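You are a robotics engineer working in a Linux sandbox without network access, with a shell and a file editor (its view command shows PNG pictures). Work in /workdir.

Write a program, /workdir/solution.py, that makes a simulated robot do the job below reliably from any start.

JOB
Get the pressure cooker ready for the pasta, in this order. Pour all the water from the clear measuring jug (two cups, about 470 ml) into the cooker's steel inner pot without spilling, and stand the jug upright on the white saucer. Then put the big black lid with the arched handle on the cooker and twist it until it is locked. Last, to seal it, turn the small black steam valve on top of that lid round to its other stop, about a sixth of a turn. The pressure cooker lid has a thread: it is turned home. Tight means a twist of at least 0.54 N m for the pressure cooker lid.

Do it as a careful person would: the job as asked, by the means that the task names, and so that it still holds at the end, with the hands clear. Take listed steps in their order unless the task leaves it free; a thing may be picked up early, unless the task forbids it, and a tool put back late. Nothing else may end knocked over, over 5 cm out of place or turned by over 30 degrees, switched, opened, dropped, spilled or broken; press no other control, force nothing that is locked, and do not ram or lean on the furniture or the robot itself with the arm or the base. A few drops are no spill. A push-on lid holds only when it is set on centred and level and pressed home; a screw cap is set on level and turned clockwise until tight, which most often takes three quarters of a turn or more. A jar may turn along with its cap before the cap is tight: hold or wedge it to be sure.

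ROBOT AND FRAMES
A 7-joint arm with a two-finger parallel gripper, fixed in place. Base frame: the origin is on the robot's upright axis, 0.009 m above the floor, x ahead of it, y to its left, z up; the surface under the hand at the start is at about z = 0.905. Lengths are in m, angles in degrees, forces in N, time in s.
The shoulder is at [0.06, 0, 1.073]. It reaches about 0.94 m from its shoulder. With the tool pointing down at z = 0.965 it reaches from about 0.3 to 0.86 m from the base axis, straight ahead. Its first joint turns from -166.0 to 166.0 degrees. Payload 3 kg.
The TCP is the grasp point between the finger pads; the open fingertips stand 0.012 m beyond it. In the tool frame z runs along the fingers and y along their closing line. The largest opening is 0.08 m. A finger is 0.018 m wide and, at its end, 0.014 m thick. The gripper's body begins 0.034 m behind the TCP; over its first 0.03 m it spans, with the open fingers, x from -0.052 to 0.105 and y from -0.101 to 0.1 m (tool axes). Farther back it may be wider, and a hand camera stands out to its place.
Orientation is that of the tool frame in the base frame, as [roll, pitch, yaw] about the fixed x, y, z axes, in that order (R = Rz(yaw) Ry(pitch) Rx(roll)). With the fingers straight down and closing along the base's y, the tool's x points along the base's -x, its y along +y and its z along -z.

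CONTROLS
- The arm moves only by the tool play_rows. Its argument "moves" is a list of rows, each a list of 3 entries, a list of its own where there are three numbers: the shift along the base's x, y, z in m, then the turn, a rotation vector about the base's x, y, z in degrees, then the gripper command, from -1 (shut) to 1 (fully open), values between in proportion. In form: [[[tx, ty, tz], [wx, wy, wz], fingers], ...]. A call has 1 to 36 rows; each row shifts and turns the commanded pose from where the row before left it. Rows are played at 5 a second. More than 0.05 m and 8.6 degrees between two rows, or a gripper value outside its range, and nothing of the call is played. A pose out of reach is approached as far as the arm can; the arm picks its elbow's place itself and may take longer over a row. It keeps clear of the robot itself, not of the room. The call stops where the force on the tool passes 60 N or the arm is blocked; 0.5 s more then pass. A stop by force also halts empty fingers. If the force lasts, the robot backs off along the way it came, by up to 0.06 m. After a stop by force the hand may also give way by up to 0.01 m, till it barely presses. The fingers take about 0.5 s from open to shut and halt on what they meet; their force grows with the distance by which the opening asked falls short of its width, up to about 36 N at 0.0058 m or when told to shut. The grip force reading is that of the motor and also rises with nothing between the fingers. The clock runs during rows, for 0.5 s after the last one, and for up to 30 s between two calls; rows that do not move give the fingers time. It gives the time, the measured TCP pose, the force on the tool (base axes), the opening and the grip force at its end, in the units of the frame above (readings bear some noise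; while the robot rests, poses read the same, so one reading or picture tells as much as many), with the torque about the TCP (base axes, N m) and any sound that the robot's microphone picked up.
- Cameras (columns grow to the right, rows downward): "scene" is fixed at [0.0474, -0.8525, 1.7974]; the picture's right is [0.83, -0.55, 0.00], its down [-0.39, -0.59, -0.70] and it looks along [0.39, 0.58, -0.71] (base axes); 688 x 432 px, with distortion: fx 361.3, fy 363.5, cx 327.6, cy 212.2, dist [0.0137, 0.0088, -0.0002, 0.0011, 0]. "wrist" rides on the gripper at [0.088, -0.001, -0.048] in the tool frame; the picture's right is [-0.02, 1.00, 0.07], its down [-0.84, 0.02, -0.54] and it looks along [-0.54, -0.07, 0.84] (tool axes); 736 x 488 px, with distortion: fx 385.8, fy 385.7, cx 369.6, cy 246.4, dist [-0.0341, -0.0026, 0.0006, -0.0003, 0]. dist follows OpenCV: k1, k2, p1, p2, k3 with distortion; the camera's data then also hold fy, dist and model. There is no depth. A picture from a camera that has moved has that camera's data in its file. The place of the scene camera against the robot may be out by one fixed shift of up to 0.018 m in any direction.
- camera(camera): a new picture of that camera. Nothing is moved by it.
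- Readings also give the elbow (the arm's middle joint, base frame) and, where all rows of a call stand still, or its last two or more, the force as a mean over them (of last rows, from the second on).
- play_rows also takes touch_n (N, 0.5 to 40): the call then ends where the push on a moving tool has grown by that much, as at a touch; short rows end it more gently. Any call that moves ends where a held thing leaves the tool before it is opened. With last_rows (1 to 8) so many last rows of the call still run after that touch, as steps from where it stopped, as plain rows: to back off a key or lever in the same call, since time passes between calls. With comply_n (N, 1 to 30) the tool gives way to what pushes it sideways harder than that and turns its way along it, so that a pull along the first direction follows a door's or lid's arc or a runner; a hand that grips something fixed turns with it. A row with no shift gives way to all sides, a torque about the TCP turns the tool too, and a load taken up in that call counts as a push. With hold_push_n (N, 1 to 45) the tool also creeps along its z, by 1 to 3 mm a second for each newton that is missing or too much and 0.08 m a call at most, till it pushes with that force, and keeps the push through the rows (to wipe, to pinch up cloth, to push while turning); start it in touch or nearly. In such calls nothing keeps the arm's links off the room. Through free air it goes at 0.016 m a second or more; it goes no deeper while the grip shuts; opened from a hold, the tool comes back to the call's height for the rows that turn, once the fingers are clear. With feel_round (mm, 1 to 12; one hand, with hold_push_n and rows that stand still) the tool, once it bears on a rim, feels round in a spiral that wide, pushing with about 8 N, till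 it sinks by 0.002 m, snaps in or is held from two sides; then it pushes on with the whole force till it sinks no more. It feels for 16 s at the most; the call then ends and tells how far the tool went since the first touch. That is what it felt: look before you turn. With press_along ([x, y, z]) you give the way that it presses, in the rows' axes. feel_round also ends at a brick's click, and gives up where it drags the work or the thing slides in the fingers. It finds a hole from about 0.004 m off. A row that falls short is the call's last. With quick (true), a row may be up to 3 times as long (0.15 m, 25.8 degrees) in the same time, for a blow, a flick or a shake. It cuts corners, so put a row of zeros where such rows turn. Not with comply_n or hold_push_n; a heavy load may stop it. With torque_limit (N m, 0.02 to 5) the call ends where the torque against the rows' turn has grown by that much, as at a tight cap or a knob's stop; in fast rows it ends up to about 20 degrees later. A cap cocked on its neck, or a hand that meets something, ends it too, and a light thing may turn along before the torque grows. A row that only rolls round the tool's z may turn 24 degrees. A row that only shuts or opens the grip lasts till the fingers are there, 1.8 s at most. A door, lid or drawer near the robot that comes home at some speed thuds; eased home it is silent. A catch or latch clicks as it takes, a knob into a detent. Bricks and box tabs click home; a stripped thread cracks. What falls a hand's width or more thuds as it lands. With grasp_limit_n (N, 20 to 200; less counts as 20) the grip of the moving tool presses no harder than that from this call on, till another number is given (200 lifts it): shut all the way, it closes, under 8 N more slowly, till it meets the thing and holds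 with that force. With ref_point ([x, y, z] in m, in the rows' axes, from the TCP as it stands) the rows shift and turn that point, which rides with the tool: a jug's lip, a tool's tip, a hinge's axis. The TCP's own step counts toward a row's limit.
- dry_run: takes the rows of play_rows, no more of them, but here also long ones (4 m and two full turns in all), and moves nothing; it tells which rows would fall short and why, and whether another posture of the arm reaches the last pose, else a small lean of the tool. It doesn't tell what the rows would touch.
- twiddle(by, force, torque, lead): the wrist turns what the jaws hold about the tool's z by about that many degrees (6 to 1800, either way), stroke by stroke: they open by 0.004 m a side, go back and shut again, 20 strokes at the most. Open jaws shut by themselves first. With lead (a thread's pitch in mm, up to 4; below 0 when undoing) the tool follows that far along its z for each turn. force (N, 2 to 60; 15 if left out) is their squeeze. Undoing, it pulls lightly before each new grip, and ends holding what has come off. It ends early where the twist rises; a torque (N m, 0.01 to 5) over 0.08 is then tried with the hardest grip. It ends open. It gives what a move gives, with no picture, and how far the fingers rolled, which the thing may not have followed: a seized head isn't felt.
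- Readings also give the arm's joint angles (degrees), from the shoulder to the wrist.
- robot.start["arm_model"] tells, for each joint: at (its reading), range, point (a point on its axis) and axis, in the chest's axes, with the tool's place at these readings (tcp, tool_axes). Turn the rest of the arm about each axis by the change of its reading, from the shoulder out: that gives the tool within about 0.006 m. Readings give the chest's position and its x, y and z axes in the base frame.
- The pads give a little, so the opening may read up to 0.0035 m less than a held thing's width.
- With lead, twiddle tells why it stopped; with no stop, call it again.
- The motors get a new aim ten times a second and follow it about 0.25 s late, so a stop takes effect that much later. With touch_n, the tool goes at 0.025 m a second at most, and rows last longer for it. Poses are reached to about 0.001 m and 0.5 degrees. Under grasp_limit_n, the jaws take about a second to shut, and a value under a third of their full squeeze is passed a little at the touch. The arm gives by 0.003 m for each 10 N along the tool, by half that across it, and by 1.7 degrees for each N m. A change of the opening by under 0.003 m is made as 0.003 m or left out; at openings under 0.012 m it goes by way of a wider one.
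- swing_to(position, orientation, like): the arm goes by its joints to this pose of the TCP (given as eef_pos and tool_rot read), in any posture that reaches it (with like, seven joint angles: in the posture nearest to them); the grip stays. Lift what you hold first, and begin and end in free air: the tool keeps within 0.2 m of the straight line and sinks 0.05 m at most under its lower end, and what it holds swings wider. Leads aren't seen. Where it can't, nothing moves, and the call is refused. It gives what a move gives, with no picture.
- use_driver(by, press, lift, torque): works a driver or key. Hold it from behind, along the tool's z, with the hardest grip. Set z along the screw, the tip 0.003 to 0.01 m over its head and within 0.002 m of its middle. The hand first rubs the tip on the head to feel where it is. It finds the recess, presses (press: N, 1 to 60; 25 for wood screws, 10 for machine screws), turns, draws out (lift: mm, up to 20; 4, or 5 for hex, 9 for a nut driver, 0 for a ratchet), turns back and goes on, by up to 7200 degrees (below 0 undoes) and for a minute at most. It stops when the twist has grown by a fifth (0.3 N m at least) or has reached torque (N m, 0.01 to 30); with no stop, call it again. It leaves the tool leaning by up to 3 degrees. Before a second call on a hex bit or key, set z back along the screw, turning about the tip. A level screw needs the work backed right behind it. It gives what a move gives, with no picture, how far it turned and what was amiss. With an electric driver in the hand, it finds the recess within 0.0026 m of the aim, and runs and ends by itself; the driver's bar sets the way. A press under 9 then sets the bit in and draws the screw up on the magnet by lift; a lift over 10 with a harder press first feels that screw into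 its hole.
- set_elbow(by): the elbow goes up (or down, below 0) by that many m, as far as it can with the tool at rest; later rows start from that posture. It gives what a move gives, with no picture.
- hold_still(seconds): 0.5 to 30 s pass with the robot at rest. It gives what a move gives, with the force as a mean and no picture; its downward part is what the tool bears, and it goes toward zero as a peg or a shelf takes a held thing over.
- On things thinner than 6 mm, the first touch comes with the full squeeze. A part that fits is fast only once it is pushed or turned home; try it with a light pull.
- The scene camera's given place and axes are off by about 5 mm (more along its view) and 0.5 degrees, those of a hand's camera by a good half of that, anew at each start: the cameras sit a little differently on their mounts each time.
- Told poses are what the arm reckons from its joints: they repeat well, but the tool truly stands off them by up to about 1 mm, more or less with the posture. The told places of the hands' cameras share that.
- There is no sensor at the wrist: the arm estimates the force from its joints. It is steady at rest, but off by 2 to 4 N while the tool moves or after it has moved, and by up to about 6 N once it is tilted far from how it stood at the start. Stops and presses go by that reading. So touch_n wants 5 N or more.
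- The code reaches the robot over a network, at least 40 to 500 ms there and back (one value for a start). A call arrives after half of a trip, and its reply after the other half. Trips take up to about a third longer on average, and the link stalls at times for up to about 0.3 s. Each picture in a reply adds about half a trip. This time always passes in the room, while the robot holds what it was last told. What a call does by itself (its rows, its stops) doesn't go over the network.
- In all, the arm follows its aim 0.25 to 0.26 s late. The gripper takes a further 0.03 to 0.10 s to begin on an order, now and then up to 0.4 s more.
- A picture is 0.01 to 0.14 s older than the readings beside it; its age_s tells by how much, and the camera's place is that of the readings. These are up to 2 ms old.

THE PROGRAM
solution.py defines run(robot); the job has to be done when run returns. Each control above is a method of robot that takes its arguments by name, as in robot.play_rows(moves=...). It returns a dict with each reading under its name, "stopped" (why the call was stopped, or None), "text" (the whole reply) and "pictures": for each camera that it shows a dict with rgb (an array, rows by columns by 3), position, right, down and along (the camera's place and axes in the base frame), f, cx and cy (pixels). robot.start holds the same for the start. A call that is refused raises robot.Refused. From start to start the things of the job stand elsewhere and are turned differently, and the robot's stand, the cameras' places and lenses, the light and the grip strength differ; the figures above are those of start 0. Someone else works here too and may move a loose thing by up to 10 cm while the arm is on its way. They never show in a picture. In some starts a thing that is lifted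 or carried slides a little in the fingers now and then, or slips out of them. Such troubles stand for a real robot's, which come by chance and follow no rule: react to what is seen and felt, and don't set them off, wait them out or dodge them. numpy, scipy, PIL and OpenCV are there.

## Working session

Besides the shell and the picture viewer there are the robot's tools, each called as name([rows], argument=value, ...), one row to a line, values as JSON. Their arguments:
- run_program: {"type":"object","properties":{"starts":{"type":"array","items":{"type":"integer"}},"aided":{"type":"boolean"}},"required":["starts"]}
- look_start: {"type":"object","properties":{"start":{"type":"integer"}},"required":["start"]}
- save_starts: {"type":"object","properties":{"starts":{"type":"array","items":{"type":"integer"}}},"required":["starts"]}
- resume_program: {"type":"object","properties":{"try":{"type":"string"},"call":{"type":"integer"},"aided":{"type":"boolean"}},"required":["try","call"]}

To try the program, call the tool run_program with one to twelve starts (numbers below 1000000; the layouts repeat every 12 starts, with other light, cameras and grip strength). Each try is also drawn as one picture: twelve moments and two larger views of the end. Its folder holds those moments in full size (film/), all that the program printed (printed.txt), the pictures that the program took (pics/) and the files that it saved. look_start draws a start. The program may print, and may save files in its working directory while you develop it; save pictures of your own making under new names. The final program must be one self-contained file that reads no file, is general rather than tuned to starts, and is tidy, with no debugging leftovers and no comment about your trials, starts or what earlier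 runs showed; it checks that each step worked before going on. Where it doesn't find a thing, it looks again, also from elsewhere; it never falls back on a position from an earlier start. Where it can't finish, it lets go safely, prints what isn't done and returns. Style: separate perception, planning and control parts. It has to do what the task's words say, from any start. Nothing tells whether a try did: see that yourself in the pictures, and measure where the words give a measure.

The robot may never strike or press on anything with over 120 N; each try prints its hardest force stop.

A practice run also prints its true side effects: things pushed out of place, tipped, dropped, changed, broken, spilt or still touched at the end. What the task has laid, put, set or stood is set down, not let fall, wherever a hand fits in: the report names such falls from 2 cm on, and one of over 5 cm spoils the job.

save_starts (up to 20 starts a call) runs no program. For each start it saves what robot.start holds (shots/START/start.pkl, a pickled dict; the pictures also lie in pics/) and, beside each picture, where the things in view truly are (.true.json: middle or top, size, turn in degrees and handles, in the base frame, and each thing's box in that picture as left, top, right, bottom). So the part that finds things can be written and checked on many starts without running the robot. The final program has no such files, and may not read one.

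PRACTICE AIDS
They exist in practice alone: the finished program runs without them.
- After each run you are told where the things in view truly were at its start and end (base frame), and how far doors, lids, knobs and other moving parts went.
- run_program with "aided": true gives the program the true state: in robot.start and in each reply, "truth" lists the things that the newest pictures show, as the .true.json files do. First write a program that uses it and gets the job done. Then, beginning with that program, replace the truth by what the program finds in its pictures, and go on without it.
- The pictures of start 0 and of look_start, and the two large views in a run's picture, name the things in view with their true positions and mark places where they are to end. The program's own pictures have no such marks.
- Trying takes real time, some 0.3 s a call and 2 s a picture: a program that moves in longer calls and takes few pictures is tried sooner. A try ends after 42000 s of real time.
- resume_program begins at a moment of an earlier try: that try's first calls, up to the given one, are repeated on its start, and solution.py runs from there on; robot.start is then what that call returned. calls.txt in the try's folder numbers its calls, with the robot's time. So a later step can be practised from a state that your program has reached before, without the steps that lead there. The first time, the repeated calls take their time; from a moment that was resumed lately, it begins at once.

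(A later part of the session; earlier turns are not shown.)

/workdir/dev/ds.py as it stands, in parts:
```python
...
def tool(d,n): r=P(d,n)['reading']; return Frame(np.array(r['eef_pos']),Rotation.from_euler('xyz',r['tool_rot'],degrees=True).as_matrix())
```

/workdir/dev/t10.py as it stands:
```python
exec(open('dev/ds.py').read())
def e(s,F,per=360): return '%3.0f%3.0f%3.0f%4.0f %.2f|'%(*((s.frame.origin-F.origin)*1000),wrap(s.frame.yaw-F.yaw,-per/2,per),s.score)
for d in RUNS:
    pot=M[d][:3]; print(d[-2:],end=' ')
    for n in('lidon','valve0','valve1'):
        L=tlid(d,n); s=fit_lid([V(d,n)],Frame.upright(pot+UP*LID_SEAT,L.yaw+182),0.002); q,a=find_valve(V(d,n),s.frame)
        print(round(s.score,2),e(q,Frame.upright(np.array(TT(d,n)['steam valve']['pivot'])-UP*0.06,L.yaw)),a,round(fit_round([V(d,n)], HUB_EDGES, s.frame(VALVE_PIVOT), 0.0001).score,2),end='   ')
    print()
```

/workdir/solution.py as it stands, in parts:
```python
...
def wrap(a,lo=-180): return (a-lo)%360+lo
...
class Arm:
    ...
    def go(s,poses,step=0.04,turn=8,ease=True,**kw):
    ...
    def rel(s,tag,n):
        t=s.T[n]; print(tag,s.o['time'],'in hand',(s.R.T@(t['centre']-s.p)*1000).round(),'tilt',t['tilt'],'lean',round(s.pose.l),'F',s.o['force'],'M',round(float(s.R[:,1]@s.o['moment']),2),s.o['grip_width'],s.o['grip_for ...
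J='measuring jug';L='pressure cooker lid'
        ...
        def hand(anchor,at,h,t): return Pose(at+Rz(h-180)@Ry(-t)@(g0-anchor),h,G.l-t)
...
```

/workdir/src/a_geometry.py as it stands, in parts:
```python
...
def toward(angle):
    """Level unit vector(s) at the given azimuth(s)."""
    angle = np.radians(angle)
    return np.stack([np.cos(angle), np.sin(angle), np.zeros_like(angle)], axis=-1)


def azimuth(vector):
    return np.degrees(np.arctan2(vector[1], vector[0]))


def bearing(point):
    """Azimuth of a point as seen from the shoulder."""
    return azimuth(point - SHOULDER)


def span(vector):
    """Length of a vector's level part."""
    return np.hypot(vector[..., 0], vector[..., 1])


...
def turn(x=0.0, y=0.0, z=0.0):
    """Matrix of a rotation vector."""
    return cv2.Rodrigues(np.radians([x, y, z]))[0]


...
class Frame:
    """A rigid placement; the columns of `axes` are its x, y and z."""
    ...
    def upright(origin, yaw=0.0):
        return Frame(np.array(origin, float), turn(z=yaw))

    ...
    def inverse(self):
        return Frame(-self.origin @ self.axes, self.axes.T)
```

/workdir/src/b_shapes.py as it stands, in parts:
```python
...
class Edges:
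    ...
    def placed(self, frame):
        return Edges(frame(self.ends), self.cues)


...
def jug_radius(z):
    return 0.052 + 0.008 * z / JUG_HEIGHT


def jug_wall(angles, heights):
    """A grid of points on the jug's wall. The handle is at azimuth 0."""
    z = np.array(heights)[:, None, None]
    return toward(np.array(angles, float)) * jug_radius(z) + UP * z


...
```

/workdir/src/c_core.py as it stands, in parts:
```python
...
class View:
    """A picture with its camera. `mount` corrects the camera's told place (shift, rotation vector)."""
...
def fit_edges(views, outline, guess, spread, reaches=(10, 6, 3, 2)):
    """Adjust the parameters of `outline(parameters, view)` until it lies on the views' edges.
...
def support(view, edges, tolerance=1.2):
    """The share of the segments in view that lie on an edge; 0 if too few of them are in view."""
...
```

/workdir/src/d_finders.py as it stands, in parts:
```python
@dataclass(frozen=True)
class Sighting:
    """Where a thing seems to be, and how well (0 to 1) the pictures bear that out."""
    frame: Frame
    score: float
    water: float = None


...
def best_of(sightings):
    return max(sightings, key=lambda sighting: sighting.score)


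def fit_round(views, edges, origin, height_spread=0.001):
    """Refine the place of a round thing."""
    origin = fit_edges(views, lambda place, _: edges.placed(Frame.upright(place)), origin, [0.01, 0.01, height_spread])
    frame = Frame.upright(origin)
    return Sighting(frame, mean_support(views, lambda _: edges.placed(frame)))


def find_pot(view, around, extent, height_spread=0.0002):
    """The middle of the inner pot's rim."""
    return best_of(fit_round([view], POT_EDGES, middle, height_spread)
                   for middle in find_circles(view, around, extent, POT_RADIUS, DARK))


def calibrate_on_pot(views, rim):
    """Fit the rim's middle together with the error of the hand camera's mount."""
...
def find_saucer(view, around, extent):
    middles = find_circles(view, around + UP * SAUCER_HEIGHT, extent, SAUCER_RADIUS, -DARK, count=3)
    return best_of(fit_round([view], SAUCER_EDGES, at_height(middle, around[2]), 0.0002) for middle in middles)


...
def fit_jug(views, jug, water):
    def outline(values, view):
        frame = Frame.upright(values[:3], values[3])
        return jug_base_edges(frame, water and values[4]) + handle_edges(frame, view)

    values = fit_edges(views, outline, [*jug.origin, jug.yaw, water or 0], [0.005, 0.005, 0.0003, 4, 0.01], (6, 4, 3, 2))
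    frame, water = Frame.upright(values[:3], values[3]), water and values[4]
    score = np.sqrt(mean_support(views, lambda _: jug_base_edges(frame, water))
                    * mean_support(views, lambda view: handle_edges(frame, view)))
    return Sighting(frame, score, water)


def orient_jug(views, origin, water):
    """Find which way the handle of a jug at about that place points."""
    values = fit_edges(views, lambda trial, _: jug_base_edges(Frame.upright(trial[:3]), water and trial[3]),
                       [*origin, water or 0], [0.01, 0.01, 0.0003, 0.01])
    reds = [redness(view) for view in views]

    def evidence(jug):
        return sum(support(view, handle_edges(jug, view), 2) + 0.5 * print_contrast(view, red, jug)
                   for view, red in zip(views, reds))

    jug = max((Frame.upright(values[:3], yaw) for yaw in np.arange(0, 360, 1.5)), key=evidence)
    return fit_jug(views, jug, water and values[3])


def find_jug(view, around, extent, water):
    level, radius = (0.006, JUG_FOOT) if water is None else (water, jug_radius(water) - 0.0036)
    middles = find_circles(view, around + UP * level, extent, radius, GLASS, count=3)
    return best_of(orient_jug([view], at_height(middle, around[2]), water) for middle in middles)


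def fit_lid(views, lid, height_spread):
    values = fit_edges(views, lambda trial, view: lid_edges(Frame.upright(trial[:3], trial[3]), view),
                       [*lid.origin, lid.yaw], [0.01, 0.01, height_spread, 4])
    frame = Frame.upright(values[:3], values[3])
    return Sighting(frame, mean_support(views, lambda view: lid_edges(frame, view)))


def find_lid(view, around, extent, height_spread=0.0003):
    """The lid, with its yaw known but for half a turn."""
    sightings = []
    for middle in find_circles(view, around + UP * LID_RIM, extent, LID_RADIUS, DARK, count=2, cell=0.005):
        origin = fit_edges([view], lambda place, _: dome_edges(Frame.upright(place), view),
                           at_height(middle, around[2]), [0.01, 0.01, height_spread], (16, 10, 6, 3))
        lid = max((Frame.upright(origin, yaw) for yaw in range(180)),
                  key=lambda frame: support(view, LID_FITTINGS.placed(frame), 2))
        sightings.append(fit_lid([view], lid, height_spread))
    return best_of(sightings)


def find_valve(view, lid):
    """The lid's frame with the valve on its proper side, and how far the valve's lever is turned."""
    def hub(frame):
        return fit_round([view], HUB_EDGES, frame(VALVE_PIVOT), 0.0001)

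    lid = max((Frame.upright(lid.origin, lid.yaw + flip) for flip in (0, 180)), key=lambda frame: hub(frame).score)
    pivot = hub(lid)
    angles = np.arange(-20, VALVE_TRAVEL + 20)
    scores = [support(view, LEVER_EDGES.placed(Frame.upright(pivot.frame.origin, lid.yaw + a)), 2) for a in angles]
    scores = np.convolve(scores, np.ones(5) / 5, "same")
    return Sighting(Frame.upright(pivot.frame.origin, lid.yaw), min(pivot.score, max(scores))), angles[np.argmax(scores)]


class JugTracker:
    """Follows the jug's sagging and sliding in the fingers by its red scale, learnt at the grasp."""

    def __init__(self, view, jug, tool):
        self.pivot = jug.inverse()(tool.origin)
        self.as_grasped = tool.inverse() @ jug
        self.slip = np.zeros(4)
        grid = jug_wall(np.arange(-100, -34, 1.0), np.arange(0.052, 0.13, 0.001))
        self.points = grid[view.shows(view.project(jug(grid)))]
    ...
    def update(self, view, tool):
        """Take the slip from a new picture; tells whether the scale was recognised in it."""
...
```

```bash
cd /workdir && python3 - <<'E'
s=open('/workdir/src/d_finders.py').read()
a=s.index('def find_valve'); b=s.index('class JugTracker')
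s=s[:a]+'''def find_hub(views, lid):
    return fit_round(views, HUB_EDGES, lid(VALVE_PIVOT))


def orient_lid(views, lid):
    """Of the lid's two frames, half a turn apart, the one that has the valve where the views show it."""
    return max((Frame.upright(lid.origin, lid.yaw + flip) for flip in (0, 180)),
               key=lambda frame: find_hub(views, frame).score)


def find_valve(view, lid):
    """The frame at the valve's pivot, turned like the lid, and how far the valve's lever is turned."""
    hub = find_hub([view], lid)

    def lever(angle):
        return LEVER_EDGES.placed(Frame.upright(hub.frame.origin, lid.yaw + angle))

    angle = max(np.arange(-15, VALVE_TRAVEL + 15), key=lambda trial: support(view, lever(trial), 2))
    angle, = fit_edges([view], lambda trial, _: lever(trial[0]), [angle], [5], (3, 2))
    return Sighting(Frame.upright(hub.frame.origin, lid.yaw), min(hub.score, support(view, lever(angle), 2))), angle


'''+s[b:]
s=s.replace("def fit_round(views, edges, origin, height_spread=0.001):","def fit_round(views, edges, origin, height_spread=KNOWN):")
s=s.replace("def find_pot(view, around, extent, height_spread=0.0002):","def find_pot(view, around, extent, height_spread=KNOWN):").replace("at_height(middle, around[2]), 0.0002)","at_height(middle, around[2]))").replace("height_spread=0.0003","height_spread=KNOWN").replace("def fit_lid(views, lid, height_spread):","def fit_lid(views, lid, height_spread=KNOWN):")
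s=s.replace('''@dataclass(frozen=True)
class Sighting''','''KNOWN = 0.0003  # the spread of a height that is known beforehand


@dataclass(frozen=True)
class Sighting''')
s=s.replace("    values = fit_edges(views, outline, [*jug.origin, jug.yaw, water or 0], [0.005, 0.005, 0.0003, 4, 0.01], (6, 4, 3, 2))","    spread = [0.005, 0.005, KNOWN if water else 0.005, 4, 0.01]\n    values = fit_edges(views, outline, [*jug.origin, jug.yaw, water or 0], spread, (6, 4, 3, 2))")
s=s.replace("[0.01, 0.01, 0.0003, 0.01]","[0.01, 0.01, KNOWN if water else 0.005, 0.01]")
open('/workdir/src/d_finders.py','w').write(s)
E
cat > src/e_planning.py <<'E'
# ------------------------------------------------------------------------------------ planning

TRAVEL_HEIGHT = 0.29  # over the counter; clear of all that stands on it
CARRY_HEIGHT = 0.265  # the same for the underside of a carried thing
POUR_TILT = 105.0


@dataclass(frozen=True)
class Pose:
    """A pose of the tool with its closing line level.

    The heading is the azimuth of the camera's side of the hand. It isn't wrapped, as the wrist
    can't turn on for ever. A positive lean swings the fingertips toward that side.
    """
    position: np.ndarray
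    heading: float
    lean: float = 0.0

    @property
    def frame(self):
        return Frame(self.position, turn(z=self.heading) @ turn(y=-self.lean) @ np.diag([1.0, -1.0, -1.0]))

    def shifted(self, shift):
        return replace(self, position=self.position + shift)

    def at_height(self, z):
        return replace(self, position=at_height(self.position, z))

    def blend(self, other, share):
        return Pose(self.position + share * (other.position - self.position),
                    self.heading + share * (other.heading - self.heading),
                    self.lean + share * (other.lean - self.lean))


def arc(start, end):
    """A path that swings round the shoulder instead of cutting past it."""
    path = []
    for share in np.linspace(0, 1, 9)[1:]:
        pose = start.blend(end, share)
        radius = (1 - share) * span(start.position - SHOULDER) + share * span(end.position - SHOULDER)
        position = at_height(SHOULDER + toward(bearing(pose.position)) * radius, pose.position[2])
        path.append(replace(pose, position=position))
    return path


def route(start, end, height):
    """A path that goes across no lower than `height`."""
    above_start, above_end = (pose.at_height(max(pose.position[2], height)) for pose in (start, end))
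    return [above_start, *arc(above_start, above_end), end]


def paced(path, step, turn_step, longest=32):
    """Cut a path into stretches of evenly spaced poses, each stretch starting and ending gently."""
    costs = np.array([max(np.linalg.norm(b.position - a.position) / step,
                          np.hypot(b.heading - a.heading, b.lean - a.lean) / turn_step, 1e-6)
                      for a, b in zip(path, path[1:])])
    marks = np.append(0, np.cumsum(costs))
    count = int(np.ceil(marks[-1] / longest))
    length = marks[-1] / count
    speeds = np.concatenate([[1 / 3, 2 / 3], np.ones(max(int(np.ceil(length)) - 2, 0)), [2 / 3, 1 / 3]])
    for stretch in range(count):
        places = (stretch + np.cumsum(speeds) / speeds.sum()) * length
        legs = np.minimum(np.searchsorted(marks, places, "right"), len(costs)) - 1
        yield [path[leg].blend(path[leg + 1], (place - marks[leg]) / costs[leg]) for leg, place in zip(legs, places)]


def viewpoint(camera, target, side, elevation, distance):
    """The pose from which the hand camera looks at `target`, turned by `side` from the arm's own direction."""
    axis = camera.axes[:, 2]
    pose = Pose(target, bearing(target) + 180 + side, elevation - np.degrees(np.arctan2(axis[2], -axis[0])))
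    return pose.shifted(-pose.frame.axes @ camera(UP * distance))


def holding_pose(in_hand, anchor, place, heading, tilt=0.0):
    """The pose that puts the point `anchor` of a held thing at `place`, tipped toward the heading."""
    top = in_hand.axes[:, 2]
    pose = Pose(place, heading, np.degrees(np.arctan2(top[0], -top[2])) - tilt)
    return pose.shifted(-pose.frame.axes @ in_hand(anchor))


def jug_grasps(jug):
    """Grasps on the upright part of the handle with the camera over the jug, the best first."""
    position = jug([0.0945, 0, 0.113])
    return [Pose(position, wrap(jug.yaw + 180, bearing(position) + 45), lean) for lean in (4, -4, -10)]


def carrying_tilt(grip_force):
    """A weak grip can't hold the full jug level; tipped, the jug hangs more nearly under it."""
    return float(np.clip(0.8 * (72 - grip_force), 4, 22))


def jug_lift_off(in_hand, jug, heading, tilt):
    """Tip the jug over the front of its foot, then raise it off the counter."""
    toe = np.array([-JUG_FOOT, 0, 0])
    path = [holding_pose(in_hand, toe, jug(toe) + UP * 0.001, heading, t) for t in np.linspace(0, tilt, 6)]
    return path + [path[-1].shifted(UP * 0.04)]


def jug_over(in_hand, place, heading, tilt):
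    """The pose that holds the jug's lowest point at the height of `place`, and its foot's middle over it."""
    return holding_pose(in_hand, np.zeros(3), place + UP * JUG_FOOT * np.sin(np.radians(tilt)), heading, tilt)


def pouring_heading(rim):
    """Across the arm, so that pouring is a roll of the wrist."""
    return bearing(rim) + 280


def pouring_path(in_hand, rim, first_tilt, last_tilt):
    """Poses that keep the lip just short of the pot's middle, and the jug just clear of the cooker."""
    heading = pouring_heading(rim)
    lip = np.array([-jug_radius(JUG_HEIGHT), 0, JUG_HEIGHT])
    wall = jug_wall(np.arange(0, 360, 10), np.linspace(0, JUG_HEIGHT, 30))
    path = []
    for tilt in np.linspace(first_tilt, last_tilt, int(abs(last_tilt - first_tilt) / 4) + 2):
        pose = holding_pose(in_hand, lip, rim - toward(heading) * np.interp(tilt, [55, 95], [0.05, 0.03]), heading, tilt)
        points = (pose.frame @ in_hand)(wall)
        path.append(pose.shifted(UP * (rim[2] + 0.03 - points[span(points - rim) < COOKER_RADIUS, 2].min())))
    return path


def lid_grasp(lid, lean, nearer=0.0):
    heading = wrap(lid.yaw - 90, bearing(lid.origin) + 90, 180)
    return Pose(lid.origin + UP * 0.098 + toward(heading) * nearer, heading, lean)


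def lid_grasps(lid):
    """Leaning grasps; a far lid is taken nearer than its middle, lest the stretched arm sink onto the cooker."""
    nearer = np.clip(span(lid.origin - SHOULDER) - 0.825, 0, 0.024)
    return [lid_grasp(lid, lean, nearer) for lean in (-21, -28, -35, -10)]


def lid_lift(grasp):
    """Up and back toward the robot, which keeps the wrist from under anything that hangs over the counter."""
    back = -toward(bearing(grasp.position))
    return [grasp.shifted(UP * up + back * away) for up, away in ((0.05, 0.01), (0.1, 0.05), (0.27, 0.11))]


def seating_heading(in_hand, rim):
    """The heading that leaves the valve on the robot's side of the handle once the lid is twisted shut."""
    return bearing(rim) + (135 if in_hand(VALVE_PIVOT)[1] < 0 else 255)


def valve_pose(valve, angle, height):
    """The shut fingers just behind the valve's lever when that is at `angle`."""
    heading = wrap(valve.yaw, bearing(valve.origin) + 30) + angle
    return Pose(Frame.upright(valve.origin, heading)([-0.019, -0.03, height]), heading, -8)


E
cat > src/f_control.py <<'E'
# ------------------------------------------------------------------------------------- control

SHUT, OPEN = -1.0, 1.0


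class Setback(Exception):
    """A step didn't work out."""


class Arm:
    """Moves the tool along paths of poses and keeps the latest readings."""

    def __init__(self, robot):
        self.robot = robot
        self.fingers = OPEN
        self.mount = np.zeros(6)
        self.note(robot.start, bearing(np.array(robot.start["eef_pos"])) + 225)
        self.camera = self.tool.inverse() @ View(robot.start["pictures"]["wrist"]).camera

    def note(self, reading, near_heading=None):
        near_heading = self.pose.heading if near_heading is None else near_heading
        axes = Rotation.from_euler("xyz", reading["tool_rot"], degrees=True).as_matrix()
        heading = wrap(azimuth(axes[:, 1]) + 90, near_heading - 180)
        self.reading = reading
        self.tool = Frame(np.array(reading["eef_pos"], float), axes)
        self.pose = Pose(self.tool.origin, heading, np.degrees(np.arctan2(axes[:, 2] @ toward(heading), -axes[2, 2])))

    @property
    def width(self):
        return self.reading["grip_width"]

    @property
    def holding(self):
        return self.fingers == SHUT and self.width > 0.003

    def rows(self, poses):
        frames = [self.tool] + [pose.frame for pose in poses]
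        return [[(b.origin - a.origin).tolist(),
                 Rotation.from_matrix(b.axes @ a.axes.T).as_rotvec(degrees=True).tolist(), self.fingers]
                for a, b in zip(frames, frames[1:])]

    def still_rows(self, count):
        return [[[0, 0, 0], [0, 0, 0], self.fingers]] * count

    def move(self, path, step=0.04, turn_step=8.0, roughly=False, **limits):
        """Follow a path. Tells whether a touch or torque limit ended it; any other stop is a Setback."""
        for stretch in paced([self.pose, *path], step, turn_step):
            self.note(self.robot.play_rows(moves=self.rows(stretch), **limits), stretch[len(stretch) // 2].heading)
            stop = self.reading["stopped"]
            if stop and limits and "asked" in stop:
                return True
            if stop:
                raise Setback(stop)
            end = stretch[-1]
            if np.linalg.norm(self.pose.position - end.position) > 0.008 or abs(self.pose.heading - end.heading) > 5:
                if roughly:
                    break
                raise Setback("a pose was out of reach")
        return False

    def first_in_reach(self, poses, height):
        """The first of some poses that the arm can get to by way of that height."""
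        for pose in poses:
            if "short" not in self.robot.dry_run(moves=self.rows(route(self.pose, pose, height)))["text"]:
                return pose
        raise Setback("it is out of reach")

    def grip(self, fingers):
        self.fingers = fingers
        self.note(self.robot.play_rows(moves=self.still_rows(2)))

    def wait(self, seconds):
        self.note(self.robot.hold_still(seconds=seconds))

    def feel_for_seat(self):
        self.note(self.robot.play_rows(moves=self.still_rows(4), hold_push_n=8, feel_round=10, press_along=[0, 0, -1]))

    def picture(self):
        return View(self.robot.camera(camera="wrist")["pictures"]["wrist"], self.mount)

    def scene_picture(self):
        return View(self.robot.camera(camera="scene")["pictures"]["scene"])


E
cat > src/g_job.py <<'E'
# ------------------------------------------------------------------------------------- the job

ATTEMPTS = 5
TIGHT = 0.9  # N m; well over the twist that the lid needs, as the torque reading is rough


class Job:
    """The job's steps, and what has been learnt about the place so far."""

    def __init__(self, robot):
        self.arm = Arm(robot)
        self.counter = 0.91  # a first guess; measured along with the pot
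        camera = View(robot.start["pictures"]["scene"]).camera
        self.middle_bearing = bearing(camera(UP * (self.counter + 0.07 - camera.origin[2]) / camera.axes[2, 2]))
        self.rim = self.rim_in_scene = self.saucer = self.lid = None
        self.water = WATER_LEVEL
        self.tracker = None
        self.way_back = []  # poses that take the thing in the hand back to where it stood
        self.twisted = 0.0
        self.valve_sweep = VALVE_TRAVEL + 2

    # Getting about and looking.

    def travel(self, pose, **pace):
        self.arm.move(route(self.arm.pose, pose, self.counter + TRAVEL_HEIGHT), **pace)

    def look_from(self, pose):
        self.travel(pose, roughly=True)
        return self.arm.picture()

    def look_at(self, target, side, elevation, distance):
        return self.look_from(viewpoint(self.arm.camera, target, side, elevation, distance))

    def search(self, name, find, height, least, offsets=(-30, 10, -65, 35)):
        """Look over the counter from one place after another until a thing is recognised."""
        for offset in offsets:
            target = at_height(SHOULDER + toward(self.middle_bearing + offset) * 0.52, self.counter)
            sighting = find(self.look_at(target, 0, 66, 0.6), target + UP * height, 0.6)
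            if sighting.score < least + 0.1:
                sighting = best_of([sighting, find(self.arm.scene_picture(), target + UP * height, 0.6)])
            if sighting.score > least:
                return sighting.frame.origin
        raise Setback(f"the {name} wasn't found")

    def cooker_shift(self):
        """How far the fixed camera shows the cooker to have been moved since it was last measured."""
        if self.rim_in_scene is None:
            return np.zeros(3)
        pot = find_pot(self.arm.scene_picture(), self.rim_in_scene, 0.14)
        shift = at_height(pot.frame.origin - self.rim_in_scene, 0)
        if pot.score < 0.55 or span(shift) < 0.004:
            return np.zeros(3)
        self.rim, self.rim_in_scene = self.rim + shift, self.rim_in_scene + shift
        return shift

    def mark_cooker(self):
        """Note where the fixed camera shows the pot that the hand camera has just measured."""
        pot = find_pot(self.arm.scene_picture(), self.rim, 0.05)
        self.rim_in_scene = pot.frame.origin if pot.score > 0.5 else None

    def let_go(self, opening, rise):
        self.arm.grip(opening)
        self.way_back = []
        self.arm.move([self.arm.pose.shifted(UP * rise)], roughly=True)

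    def free_hand(self):
        """Put back what the hand holds, open it and draw it clear."""
        arm = self.arm
        if arm.holding and self.way_back:
            above, *descent = self.way_back
            if span(arm.pose.position - descent[-1].position) > 0.06:
                arm.move(route(arm.pose, above, above.position[2]), 0.02, 5)
            arm.move(descent, 0.005, 3, touch_n=18)
        self.let_go(max(arm.fingers, 0.5), 0.03)
        clear = arm.pose.at_height(max(arm.pose.position[2] + 0.03, self.counter + TRAVEL_HEIGHT))
        beyond = max(span(clear.position - SHOULDER) - 0.7, 0)
        arm.move([clear.shifted(-toward(bearing(clear.position)) * beyond)], roughly=True)

    # The cooker.

    def measure_cooker(self):
        rim = self.search("cooker", lambda *where: find_pot(*where, 0.01), POT_HEIGHT, 0.6, (10, -30, 35, -65))
        views = [self.look_at(rim, *angle) for angle in ((65, 48, 0.33), (0, 75, 0.22), (-60, 52, 0.28))]
        pot, mount = calibrate_on_pot(views, find_pot(views[1], rim, 0.05, 0.01).frame.origin)
        if pot.score < 0.7:
            raise Setback("the views of the cooker don't agree")
        self.rim, self.arm.mount = pot.frame.origin, mount
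        self.counter = self.rim[2] - POT_HEIGHT

    def check_cooker(self, view):
        """Measure the pot anew from a view of the hand camera."""
        pot = find_pot(view, self.rim, 0.14)
        if pot.score < 0.55:
            raise Setback("the cooker isn't to be seen where it stood")
        self.rim = pot.frame.origin

    # The jug.

    def locate_saucer(self):
        self.saucer = self.search("saucer", find_saucer, 0, 0.55)

    def measure_jug(self):
        def find(view, around, extent):
            return find_jug(view, around, extent, self.water)

        origin = self.search("jug", find, 0, 0.55)
        views = [self.look_at(origin + UP * 0.07, 0, 80, 0.33)]
        jug = find(views[0], origin, 0.14)
        views += [self.look_at(jug.frame.origin + UP * 0.07, side, 55, 0.33) for side in (55, -55)]
        jug = orient_jug(views, jug.frame.origin, jug.water)
        if jug.score < 0.55:
            raise Setback("the views of the jug don't agree")
        return jug

    def take_jug(self):
        arm = self.arm
        jug = self.measure_jug()
        arm.fingers = 0.0
        grasp = arm.first_in_reach(jug_grasps(jug.frame), self.counter + TRAVEL_HEIGHT)
        close_up = fit_jug([self.look_from(grasp.shifted(UP * 0.05))], jug.frame, jug.water)
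        if close_up.score < 0.3 or span(close_up.frame.origin - jug.frame.origin) > 0.003:
            raise Setback("the jug has been moved")
        arm.move([grasp], 0.005, touch_n=10)
        if arm.pose.position[2] > grasp.position[2] + 0.004:
            raise Setback("the hand met something on its way to the jug's handle")
        arm.grip(SHUT)
        view = arm.picture()
        held = fit_jug([view], jug.frame, jug.water)
        if not 0.007 < arm.width < 0.016 or held.score < 0.3:
            raise Setback("the fingers missed the jug's handle")
        self.tracker = JugTracker(view, held.frame, arm.tool)
        tilt = carrying_tilt(arm.reading["grip_force"]) if self.water else 0.0
        path = jug_lift_off(self.tracker.in_hand(), held.frame, grasp.heading, tilt)
        path.append(path[-1].shifted(UP * (CARRY_HEIGHT - 0.04)))
        self.way_back = path[::-1]
        arm.move(path, 0.008, 3)

    def follow_jug(self):
        """Take a picture and learn from it how the jug now sits in the fingers."""
        for _ in range(3):
            view = self.arm.picture()
            if self.arm.holding and self.tracker.update(view, self.arm.tool):
                return view
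            self.arm.move([replace(self.arm.pose, heading=self.arm.pose.heading - 10)], turn_step=3)
        raise Setback("the jug isn't to be seen in the hand")

    def jug_tilt(self):
        top = (self.arm.tool @ self.tracker.in_hand()).axes[:, 2]
        return np.degrees(np.arctan2(top @ toward(self.arm.pose.heading), top[2]))

    def pour(self):
        arm = self.arm
        self.take_jug()
        self.follow_jug()
        in_hand, heading = self.tracker.in_hand, pouring_heading(self.rim)
        beside = at_height(self.rim + toward(heading) * 0.22, self.counter + CARRY_HEIGHT + 0.02)
        beside = jug_over(in_hand(), beside, heading, self.jug_tilt())
        arm.move(route(arm.pose, beside, beside.position[2] - 0.02), 0.02, 5)
        self.check_cooker(self.follow_jug())
        self.mark_cooker()
        tilt = self.jug_tilt()
        for _ in range(ATTEMPTS):
            arm.move(pouring_path(in_hand(), self.rim, tilt, tilt), 0.02)
            if not self.cooker_shift().any():
                break
        self.follow_jug()
        arm.move(pouring_path(in_hand(), self.rim, self.jug_tilt(), 40), 0.01, 3)
        arm.move(pouring_path(in_hand(), self.rim, 40, POUR_TILT), 0.01, 1.2)
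        for further in (0, 6, 12):
            arm.move(pouring_path(in_hand(), self.rim, self.jug_tilt(), POUR_TILT + further), 0.01, 1.2)
            arm.wait(2)
            view = self.follow_jug()
            if self.jug_tilt() > POUR_TILT - 5 and support(view, FOOT_EDGES.placed(arm.tool @ in_hand()), 4) > 0.45:
                self.water = None
                break
        arm.move(pouring_path(in_hand(), self.rim, self.jug_tilt(), 0), 0.02, 4)
        if self.water:
            raise Setback("the jug doesn't look empty")

    def hover_over_saucer(self, height, beyond):
        """Hold the jug over the saucer, as seen through the jug's clear bottom."""
        for _ in range(ATTEMPTS):
            heading = bearing(self.saucer) + 340
            pose = jug_over(self.tracker.in_hand(), self.saucer + UP * height + toward(heading) * beyond, heading, 0)
            self.arm.move(route(self.arm.pose, pose, pose.position[2] - height + CARRY_HEIGHT), 0.03, 7)
            saucer = find_saucer(self.follow_jug(), self.saucer, 0.15)
            if saucer.score < 0.5:
                saucer = find_saucer(self.arm.scene_picture(), self.saucer, 0.3)
            elif span(saucer.frame.origin - self.saucer) < 0.015:
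                self.saucer = saucer.frame.origin
                return
            if saucer.score > 0.5:
                self.saucer = saucer.frame.origin
        raise Setback("the saucer isn't to be seen")

    def stand_jug_on_saucer(self):
        arm = self.arm
        if not arm.holding:
            self.locate_saucer()
            self.take_jug()
        self.follow_jug()
        self.hover_over_saucer(CARRY_HEIGHT, 0.1)
        self.hover_over_saucer(0.045, 0.0)
        rest = jug_over(self.tracker.in_hand(), self.saucer + UP * SAUCER_SEAT, arm.pose.heading, 0)
        arm.move([rest.shifted(UP * 0.02)], 0.005, 2)
        arm.move([rest.shifted(-UP * 0.004)], 0.002, touch_n=6)
        if arm.pose.position[2] > rest.position[2] + 0.003:
            arm.move([rest], 0.002, touch_n=8)
        self.let_go(0.0, 0.17)
        arm.fingers = OPEN
        view = self.look_at(self.saucer + UP * 0.05, 100, 70, 0.33)
        saucer = find_saucer(view, self.saucer, 0.15).frame.origin
        jug = find_jug(view, saucer + UP * SAUCER_SEAT, 0.05, None)
        if jug.score < 0.45 or span(jug.frame.origin - saucer) > 0.008:
            raise Setback("the jug doesn't stand in the middle of the saucer")

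    # The lid and its valve.

    def measure_lid(self, origin):
        views = []
        for side, short, height, heading in ((-6, 0.18, 0.30, 205), (0, 0.15, 0.27, 165)):
            direction, distance = bearing(origin), min(span(origin - SHOULDER), 0.84)
            position = at_height(SHOULDER + toward(direction + side) * (distance - short), self.counter + height)
            self.arm.move(route(self.arm.pose, Pose(position, direction + heading, -5), position[2]), roughly=True)
            views.append(self.arm.picture())
        lid = fit_lid(views, find_lid(views[-1], origin, 0.15).frame)
        if lid.score < 0.5:
            raise Setback("the views of the lid don't agree")
        return orient_lid(views, lid.frame)

    def grip_lid(self, grasp):
        """Close on the lid's handle from just above it."""
        self.arm.move([grasp], 0.005, touch_n=10)
        if self.arm.pose.position[2] > grasp.position[2] + 0.008:
            raise Setback("the hand met something on its way to the lid's handle")
        self.arm.grip(SHUT)
        if not 0.026 < self.arm.width < 0.038:
            raise Setback("the fingers missed the lid's handle")

    def take_lid(self):
        """Lift the lid off the counter; gives its frame in the tool's."""
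        arm = self.arm
        arm.fingers = OPEN
        origin = self.search("lid", find_lid, 0, 0.5)
        self.check_cooker(self.look_at(self.rim, 0, 70, 0.26))
        lid = self.measure_lid(origin)
        self.mark_cooker()
        arm.fingers = 0.6
        grasp = arm.first_in_reach(lid_grasps(lid), self.counter)
        arm.move([grasp.shifted(-grasp.frame.axes[:, 2] * 0.06)])
        close_up = fit_lid([arm.picture()], lid)
        if close_up.score < 0.27 or span(close_up.frame.origin - lid.origin) > 0.004:
            raise Setback("the lid has been moved")
        self.grip_lid(grasp)
        in_hand = arm.tool.inverse() @ lid
        self.way_back = [*lid_lift(grasp)[::-1], grasp]
        arm.move(lid_lift(grasp), 0.012)
        return in_hand

    def lower_lid(self, in_hand, heading):
        """Bring the held lid over the pot, lower it into its seat and let go."""
        arm = self.arm
        for _ in range(ATTEMPTS):
            seat = holding_pose(in_hand, np.zeros(3), self.rim + UP * LID_SEAT, heading)
            arm.move([seat.shifted(UP * 0.04)], 0.02)
            if not self.cooker_shift().any():
                break
        arm.move([seat.shifted(-UP * 0.008)], 0.002, touch_n=14)
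        if arm.pose.position[2] > seat.position[2] + 0.003:
            arm.feel_for_seat()
        self.let_go(0.6, 0.03)

    def inspect_lid(self):
        """Look at the lid on the cooker; tells whether it sits in its seat."""
        seat = self.rim + UP * LID_SEAT
        for swivel in (0, 20):
            self.arm.move([Pose(seat + UP * 0.21, self.arm.pose.heading + swivel)])
            lid = find_lid(self.arm.picture(), seat, 0.05, 0.005)
            if lid.score > 0.45:
                self.lid = Frame.upright(lid.frame.origin, wrap(lid.frame.yaw, self.lid.yaw - 90, 180))
                return span(self.lid.origin - seat) < 0.005 and self.lid.origin[2] < seat[2] + 0.0035
        raise Setback("the lid isn't to be seen on the cooker")

    def put_lid_on(self):
        arm = self.arm
        if self.lid is None:
            in_hand = self.take_lid()
            self.lower_lid(in_hand, seating_heading(in_hand, self.rim))
            self.lid = arm.tool @ in_hand
        for _ in range(3):
            if self.inspect_lid():
                return
            grasp = lid_grasp(self.lid, 0)
            arm.move([grasp.shifted(UP * 0.04)])
            self.grip_lid(grasp)
            in_hand = arm.tool.inverse() @ self.lid
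            arm.move([grasp.shifted(UP * 0.025)], 0.005)
            self.lower_lid(in_hand, grasp.heading)
        raise Setback("the lid doesn't sit in its seat")

    def lock_lid(self):
        """Twist the lid clockwise till it is tight, in short strokes at the end, as the cooker may turn along."""
        arm = self.arm
        grasp = lid_grasp(self.lid, 0)
        arm.move([grasp.shifted(UP * 0.04)])
        self.grip_lid(grasp)
        slack, twist = arm.reading["moment"][2], 0.0
        for stroke in (42, 7, 7, 7):
            heading = arm.pose.heading
            stopped = arm.move([replace(arm.pose, heading=heading - stroke)], turn_step=1.4, torque_limit=max(1.1 - twist, 0.2))
            self.lid = Frame.upright(self.lid.origin, self.lid.yaw + arm.pose.heading - heading)
            twist = arm.reading["moment"][2] - slack
            if stopped or twist > TIGHT:
                self.let_go(0.6, 0.08)
                return
        raise Setback("the lid doesn't get tight")

    def inspect_valve(self):
        for swivel in (0, 20):
            pose = valve_pose(Frame.upright(self.lid(VALVE_PIVOT), self.lid.yaw), swivel, 0.16)
            self.arm.move([self.arm.pose.at_height(pose.position[2]), pose])
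            view = self.arm.picture()
            lid = fit_lid([view], self.lid, 0.002).frame
            valve, angle = find_valve(view, lid)
            if valve.score > 0.4:
                self.lid = lid
                return valve.frame, angle
        raise Setback("the valve isn't to be seen")

    def turn_valve(self):
        """Push the lever round, then by what is seen to be left: pushed past its stop it would undo the lid."""
        arm = self.arm
        arm.fingers = SHUT
        valve, angle = self.inspect_valve()
        sweep = VALVE_TRAVEL + 2
        for _ in range(3):
            if angle > VALVE_TRAVEL - 2:
                return
            arm.move([valve_pose(valve, angle - 3, height) for height in (0.16, 0.11)])
            if arm.move([valve_pose(valve, angle - 3, 0.078)], 0.004, touch_n=8):
                raise Setback("the fingers met something on their way to the valve")
            arm.move([valve_pose(valve, a, 0.078) for a in np.linspace(angle - 3, sweep, 16)], 0.002, 2.2)
            arm.move([valve_pose(valve, sweep - 12, 0.078)], 0.004, 4)
            angle = self.inspect_valve()[1]
            sweep += min(VALVE_TRAVEL - angle, 8) + 0.5
        raise Setback("the valve doesn't get to its stop")

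    def withdraw(self):
        pose = self.arm.pose
        self.arm.move([pose.shifted(UP * 0.04 - toward(bearing(pose.position)) * 0.08)], roughly=True)

    def attempt(self, step):
        """Carry out a step, freeing the hand and beginning anew after a setback; gives the last one, or None."""
        setbacks = (Setback, self.arm.robot.Refused)
        for _ in range(ATTEMPTS):
            try:
                return step()
            except setbacks as setback:
                trouble = str(setback)
                print(f"Setback: {trouble}.")
            try:
                self.free_hand()
            except setbacks:
                return trouble
        return trouble


def run(robot):
    job = Job(robot)
    steps = [("find the cooker", job.measure_cooker), ("find the saucer", job.locate_saucer),
             ("pour the water into the pot", job.pour), ("stand the jug on the saucer", job.stand_jug_on_saucer),
             ("put the lid on", job.put_lid_on), ("twist the lid tight", job.lock_lid),
             ("turn the steam valve", job.turn_valve), ("take the hand away", job.withdraw)]
    for index, (name, step) in enumerate(steps):
        trouble = job.attempt(step)
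        if trouble:
            print(f"Gave up: {trouble}. Not done: {'; '.join(name for name, _ in steps[index:])}.")
            return
        print(f"Done: {name}.")
E
cat > dev/trace.py <<'E'


# ---- development tracing (not part of the final program)
import sys as _sys, pickle as _pickle, traceback as _tb
np.set_printoptions(precision=4, suppress=True, linewidth=200)
_depth = [0]
def _fmt(r):
    if isinstance(r, Sighting): return f"{r.frame.origin} yaw {r.frame.yaw:.1f} score {r.score:.2f}" + (f" water {r.water:.4f}" if r.water else "")
    if isinstance(r, Frame): return f"{r.origin} yaw {r.yaw:.1f}"
    if isinstance(r, tuple): return " ; ".join(_fmt(x) for x in r)
    return str(np.round(r, 4))
def _wrap(name):
    f = globals()[name]
    def g(*a, **k):
        _depth[0] += 1
        try: r = f(*a, **k)
        finally: _depth[0] -= 1
        if not _depth[0]: print("  ", name, _fmt(r))
        return r
    globals()[name] = g
for _n in "find_pot calibrate_on_pot find_saucer find_jug orient_jug fit_jug find_lid fit_lid orient_lid find_valve support".split(): _wrap(_n)
_upd = JugTracker.update
def _update(self, view, tool):
    r = _upd(self, view, tool); print("   track", r, (self.slip * [1, 1, 1000, 1000]).round(1), round(self.likeness, 2)); return r
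JugTracker.update = _update
class _Robot:
    def __init__(s, r): s.r = r; s.start = r.start; s.Refused = r.Refused; s.n = 0
    def __getattr__(s, name):
        def call(**k):
            o = getattr(s.r, name)(**k); s.n += 1
            who = [f.name for f in _tb.extract_stack() if f.name in Job.__dict__][-1:]
            if name == 'camera': print(s.n, 'camera', k['camera'])
            elif name == 'dry_run': print(s.n, 'dry', o['text'][:150].replace('\n', ' '))
            else: print(s.n, o['time'], *who, np.round(o['eef_pos'], 4), 'F', o['force'], 'M', o['moment'], o['grip_width'], o['grip_force'], np.round(o['joint angles']).astype(int), {a[:18]: str(b)[:60] for a, b in o.items() if a.startswith(('stopped in', 'out of', 'heard', 'the tool went'))} or '')
            return o
        return call
_run = run
def run(robot):
    try: (globals().get('_test') or _run)(_Robot(robot))
    except Exception: print(_tb.format_exc())
    finally: print(' ' * 4000)
E
cat > dev/build <<'E'
#!/bin/bash
# dev/build [final | extra.py]
cd /workdir; cat src/[a-g]_*.py > solution.py
if [ "$1" != final ]; then cat dev/trace.py $1 >> solution.py; fi
python3 -c "import solution" && wc -l solution.py
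E
chmod +x dev/build; dev/build; python3 dev/t10.py | cut -c45-200 | head -12
```

```text
1160 solution.py
15 0.12   0.63 122 78  1 179 0.10| 7.80716464944296 0.1   0.61 122 76  1 180 0.10| 6.197644934530251 0.1   
47 0.11   0.62  23144  0 179 0.21| 3.809204084887207 0.21   0.61   5146  0 179 0.06| 11.047124074817763 0.08   
32 0.19   0.6  60132 -1 179 0.14| 40.4514425183276 0.14   0.62  55133 -1 179 0.13| 8.801673304392628 0.13   
03 0.16   0.65  48138  1 179 0.24| 14.976777237032511 0.23   0.62  50137  1 180 0.22| 28.231298976489377 0.22   
563 0.07   0.6  47139  1 179 0.14| 29.25137413273198 0.15   0.59  46140  1 180 0.09| 9.583020101252613 0.08   
095 0.33   0.65  70131  3 179 0.14| 64.70686071468296 0.18   0.59  60134  3 179 0.22| 30.61216720452504 0.24   
815 0.15   0.65  59132  0 179 0.16| 2.1989217383367627 0.16   0.66  60131  0 180 0.14| 17.501868043351372 0.14   
116 0.2   0.62  58133  1 179 0.18| 4.4345134386307254 0.15   0.61  58133  1 179 0.27| 2.622048153213413 0.24   
1 0.11   0.65 130 58 -1 180 0.15| 28.876703619093107 0.11   0.65 130 60 -1 179 0.16| 22.689064891295782 0.16   
8 0.09   0.65  46135  0 180 0.19| 6.792680355850402 0.22   0.62  48135  0 180 0.12| 5.159274540650111 0.12   
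84 0.13   0.65 131 60  0 179 0.20| 28.715777464767978 0.17   0.63 126 56  0 179 0.19| 33.49334182767009 0.19   
04 0.23   0.59 139 10 -1 180 0.08| 18.473389074919474 0.1   0.61 145  9 -0 179 0.11| 2.9952906473397034 0.09   
```

```bash
cd /workdir && wc -l src/* && sed -i 's/L.yaw+182/L.yaw+2/; s/),a,round(fit_round.*,end/),round(a,1),end/; s/(.lidon.,.valve0.,/("valve0",/' dev/t10.py && python3 dev/t10.py
```

```text
   79 src/a_geometry.py
  105 src/b_shapes.py
  132 src/c_core.py
  191 src/d_finders.py
  149 src/e_planning.py
   84 src/f_control.py
  379 src/g_job.py
 1119 total
12 0.63  -1  0  1  -1 0.69| -1.9   0.61  -1  1  0  -0 0.61| 63.0   
13 0.62  -1 -1  0  -1 0.67| -2.1   0.61  -1 -1  0  -1 0.61| 60.6   
14 0.6  -0 -0 -1  -1 0.83| -2.8   0.62  -1 -1 -1  -1 0.62| 59.7   
15 0.65  -0  1  1  -1 0.72| -3.1   0.62  -1  0  1  -0 0.81| 60.5   
16 0.6  -1 -0  1  -1 0.75| -3.1   0.59  -0 -0  1  -0 0.53| 59.6   
17 0.65  -1  2  3  -1 0.64| -1.9   0.59  -0  0  3  -1 0.62| 61.9   
18 0.65   0 -0  0  -1 0.69| -1.7   0.66   0 -0  0  -0 0.67| 59.9   
19 0.62  -0 -0  1  -1 0.64| -2.5   0.61  -0 -0  1  -1 0.65| 59.5   
20 0.65  -0 -0 -1  -0 0.75| -2.3   0.65  -0 -0 -1  -1 0.69| 60.7   
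21 0.65  -0 -1  0  -0 0.67| -1.8   0.62  -0 -1  0  -0 0.50| 59.5   
22 0.65  -1  0  0  -1 0.69| -2.0   0.63  -1  1  0  -1 0.64| 60.5   
23 0.59  -0 -0 -1  -0 0.78| -1.6   0.61  -0 -0 -0  -1 0.62| 61.2   
```

run_program(starts=[24,30])

```text
start 24: the program ran to its end; ended at 236 s after 130 calls; force stops 0; side effects: none; picture: runs/017_start24/film.png
truly, at the start (base frame, m): measuring jug middle [0.216, -0.258, 0.977], turned 92.0 degrees; inner pot middle [0.59, -0.153, 1.06], turned -83.0 degrees; saucer middle [0.157, -0.474, 0.915], turned -128.0 degrees; pressure cooker middle [0.586, -0.153, 1.02], turned -83.0 degrees; steam valve middle [0.736, -0.564, 0.975], turned to 0.0 degrees (shut 0.0, open 60.0); minus key middle [0.467, -0.127, 1.07], slid to -0.0 (shut 0.0, open 0.002); pressure key middle [0.466, -0.134, 1.035], slid to -0.0 (shut 0.0, open 0.002); plus key middle [0.477, -0.206, 1.07], slid to -0.0 (shut 0.0, open 0.002); saute key middle [0.466, -0.167, 1.035], slid to -0.0 (shut 0.0, open 0.002)
truly, at the end (base frame, m): measuring jug middle [0.16, -0.455, 0.989], turned 82.0 degrees; inner pot middle [0.589, -0.154, 1.06], turned -80.0 degrees; saucer middle [0.157, -0.475, 0.915], turned -129.0 degrees; pressure cooker middle [0.585, -0.154, 1.02], turned -82.0 degrees; steam valve middle [0.736, -0.564, 0.975], turned to 0.0 degrees (shut 0.0, open 60.0); plus key middle [0.478, -0.21, 1.07], slid to -0.0 (shut 0.0, open 0.002); red measuring cup middle [0.502, -0.476, 0.935], turned 170.0 degrees; warm key middle [0.475, -0.204, 1.035], slid to -0.0 (shut 0.0, open 0.002); pressure cooker lid middle [0.766, -0.502, 0.959], turned -152.0 degrees; start key middle [0.47, -0.191, 1.009], slid to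 -0.0 (shut 0.0, open 0.002); saute key middle [0.466, -0.172, 1.035], slid to -0.0 (shut 0.0, open 0.002); minus key middle [0.466, -0.131, 1.07], slid to -0.0 (shut 0.0, open 0.002); pressure key middle [0.465, -0.138, 1.035], slid to -0.0 (shut 0.0, open 0.002); stop key middle [0.464, -0.152, 1.009], slid to -0.0 (shut 0.0, open 0.002); open pasta box front flap middle [0.295, -0.567, 1.112], turned to 125.0 degrees (shut 0.0, open 185.0); water bottle cap middle [0.463, -0.734, 1.105], turned -133.0 degrees
truly, parts that move: steam valve turns from 0 (shut) to 60 (open) degrees: 0 at the start, 0 to 0 on the way, 0 at the end; minus key slides from 0 (shut) to 2 (open) mm: -0 at the start, -0 to -0 on the way, -0 at the end; pressure key slides from 0 (shut) to 2 (open) mm: -0 at the start, -0 to -0 on the way, -0 at the end; plus key slides from 0 (shut) to 2 (open) mm: -0 at the start, -0 to -0 on the way, -0 at the end; saute key slides from 0 (shut) to 2 (open) mm: -0 at the start, -0 to -0 on the way, -0 at the end; warm key slides from 0 (shut) to 2 (open) mm: -0 at the start, -0 to -0 on the way, -0 at the end; stop key slides from 0 (shut) to 2 (open) mm: -0 at the start, -0 to -0 on the way, -0 at the end; start key slides from 0 (shut) to 2 (open) mm: -0 at the start, -0 to -0 on the way, -0 at the end

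start 30: the program ran to its end; ended at 232 s after 96 calls; force stops 0; side effects: none; picture: runs/017_start30/film.png
truly, at the start (base frame, m): measuring jug middle [0.428, -0.131, 0.983], turned 159.0 degrees; inner pot middle [0.522, 0.154, 1.065], turned -48.0 degrees; saucer middle [0.388, -0.312, 0.92], turned 96.0 degrees; pressure cooker middle [0.519, 0.152, 1.025], turned -48.0 degrees; steam valve middle [0.88, -0.094, 0.98], turned to 0.0 degrees (shut 0.0, open 60.0); minus key middle [0.408, 0.104, 1.075], slid to -0.0 (shut 0.0, open 0.002); plus key middle [0.461, 0.045, 1.075], slid to -0.0 (shut 0.0, open 0.002); pressure key middle [0.411, 0.098, 1.041], slid to -0.0 (shut 0.0, open 0.002); saute key middle [0.43, 0.07, 1.041], slid to -0.0 (shut 0.0, open 0.002); warm key middle [0.456, 0.049, 1.041], slid to -0.0 (shut 0.0, open 0.002); stop key middle [0.418, 0.086, 1.015], slid to -0.0 (shut 0.0, open 0.002); start key middle [0.444, 0.057, 1.015], slid to -0.0 (shut 0.0, open 0.002); kettle lid middle [0.578, 0.507, 1.125], turned to -0.0 degrees (shut 0.0, open 82.0)
truly, at the end (base frame, m): measuring jug middle [0.379, -0.294, 0.994], turned 117.0 degrees; saucer middle [0.388, -0.312, 0.92], turned 96.0 degrees; pressure cooker middle [0.519, 0.152, 1.025], turned -48.0 degrees; steam valve middle [0.489, 0.09, 1.202], turned to 60.0 degrees (shut 0.0, open 60.0); pressure cooker lid middle [0.522, 0.155, 1.186], turned -153.0 degrees; minus key middle [0.408, 0.104, 1.075], slid to -0.0 (shut 0.0, open 0.002); plus key middle [0.461, 0.046, 1.075], slid to -0.0 (shut 0.0, open 0.002); pressure key middle [0.411, 0.098, 1.041], slid to -0.0 (shut 0.0, open 0.002); saute key middle [0.43, 0.07, 1.041], slid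 to -0.0 (shut 0.0, open 0.002); warm key middle [0.456, 0.049, 1.041], slid to -0.0 (shut 0.0, open 0.002); stop key middle [0.418, 0.086, 1.015], slid to -0.0 (shut 0.0, open 0.002); start key middle [0.444, 0.057, 1.015], slid to -0.0 (shut 0.0, open 0.002)
truly, parts that move: steam valve turns from 0 (shut) to 60 (open) degrees: 0 at the start, 0 to 60 on the way, 60 at the end; minus key slides from 0 (shut) to 2 (open) mm: -0 at the start, -0 to -0 on the way, -0 at the end; plus key slides from 0 (shut) to 2 (open) mm: -0 at the start, -0 to -0 on the way, -0 at the end; pressure key slides from 0 (shut) to 2 (open) mm: -0 at the start, -0 to -0 on the way, -0 at the end; saute key slides from 0 (shut) to 2 (open) mm: -0 at the start, -0 to -0 on the way, -0 at the end; warm key slides from 0 (shut) to 2 (open) mm: -0 at the start, -0 to -0 on the way, -0 at the end; stop key slides from 0 (shut) to 2 (open) mm: -0 at the start, -0 to -0 on the way, -0 at the end; start key slides from 0 (shut) to 2 (open) mm: -0 at the start, -0 to -0 on the way, -0 at the end
```

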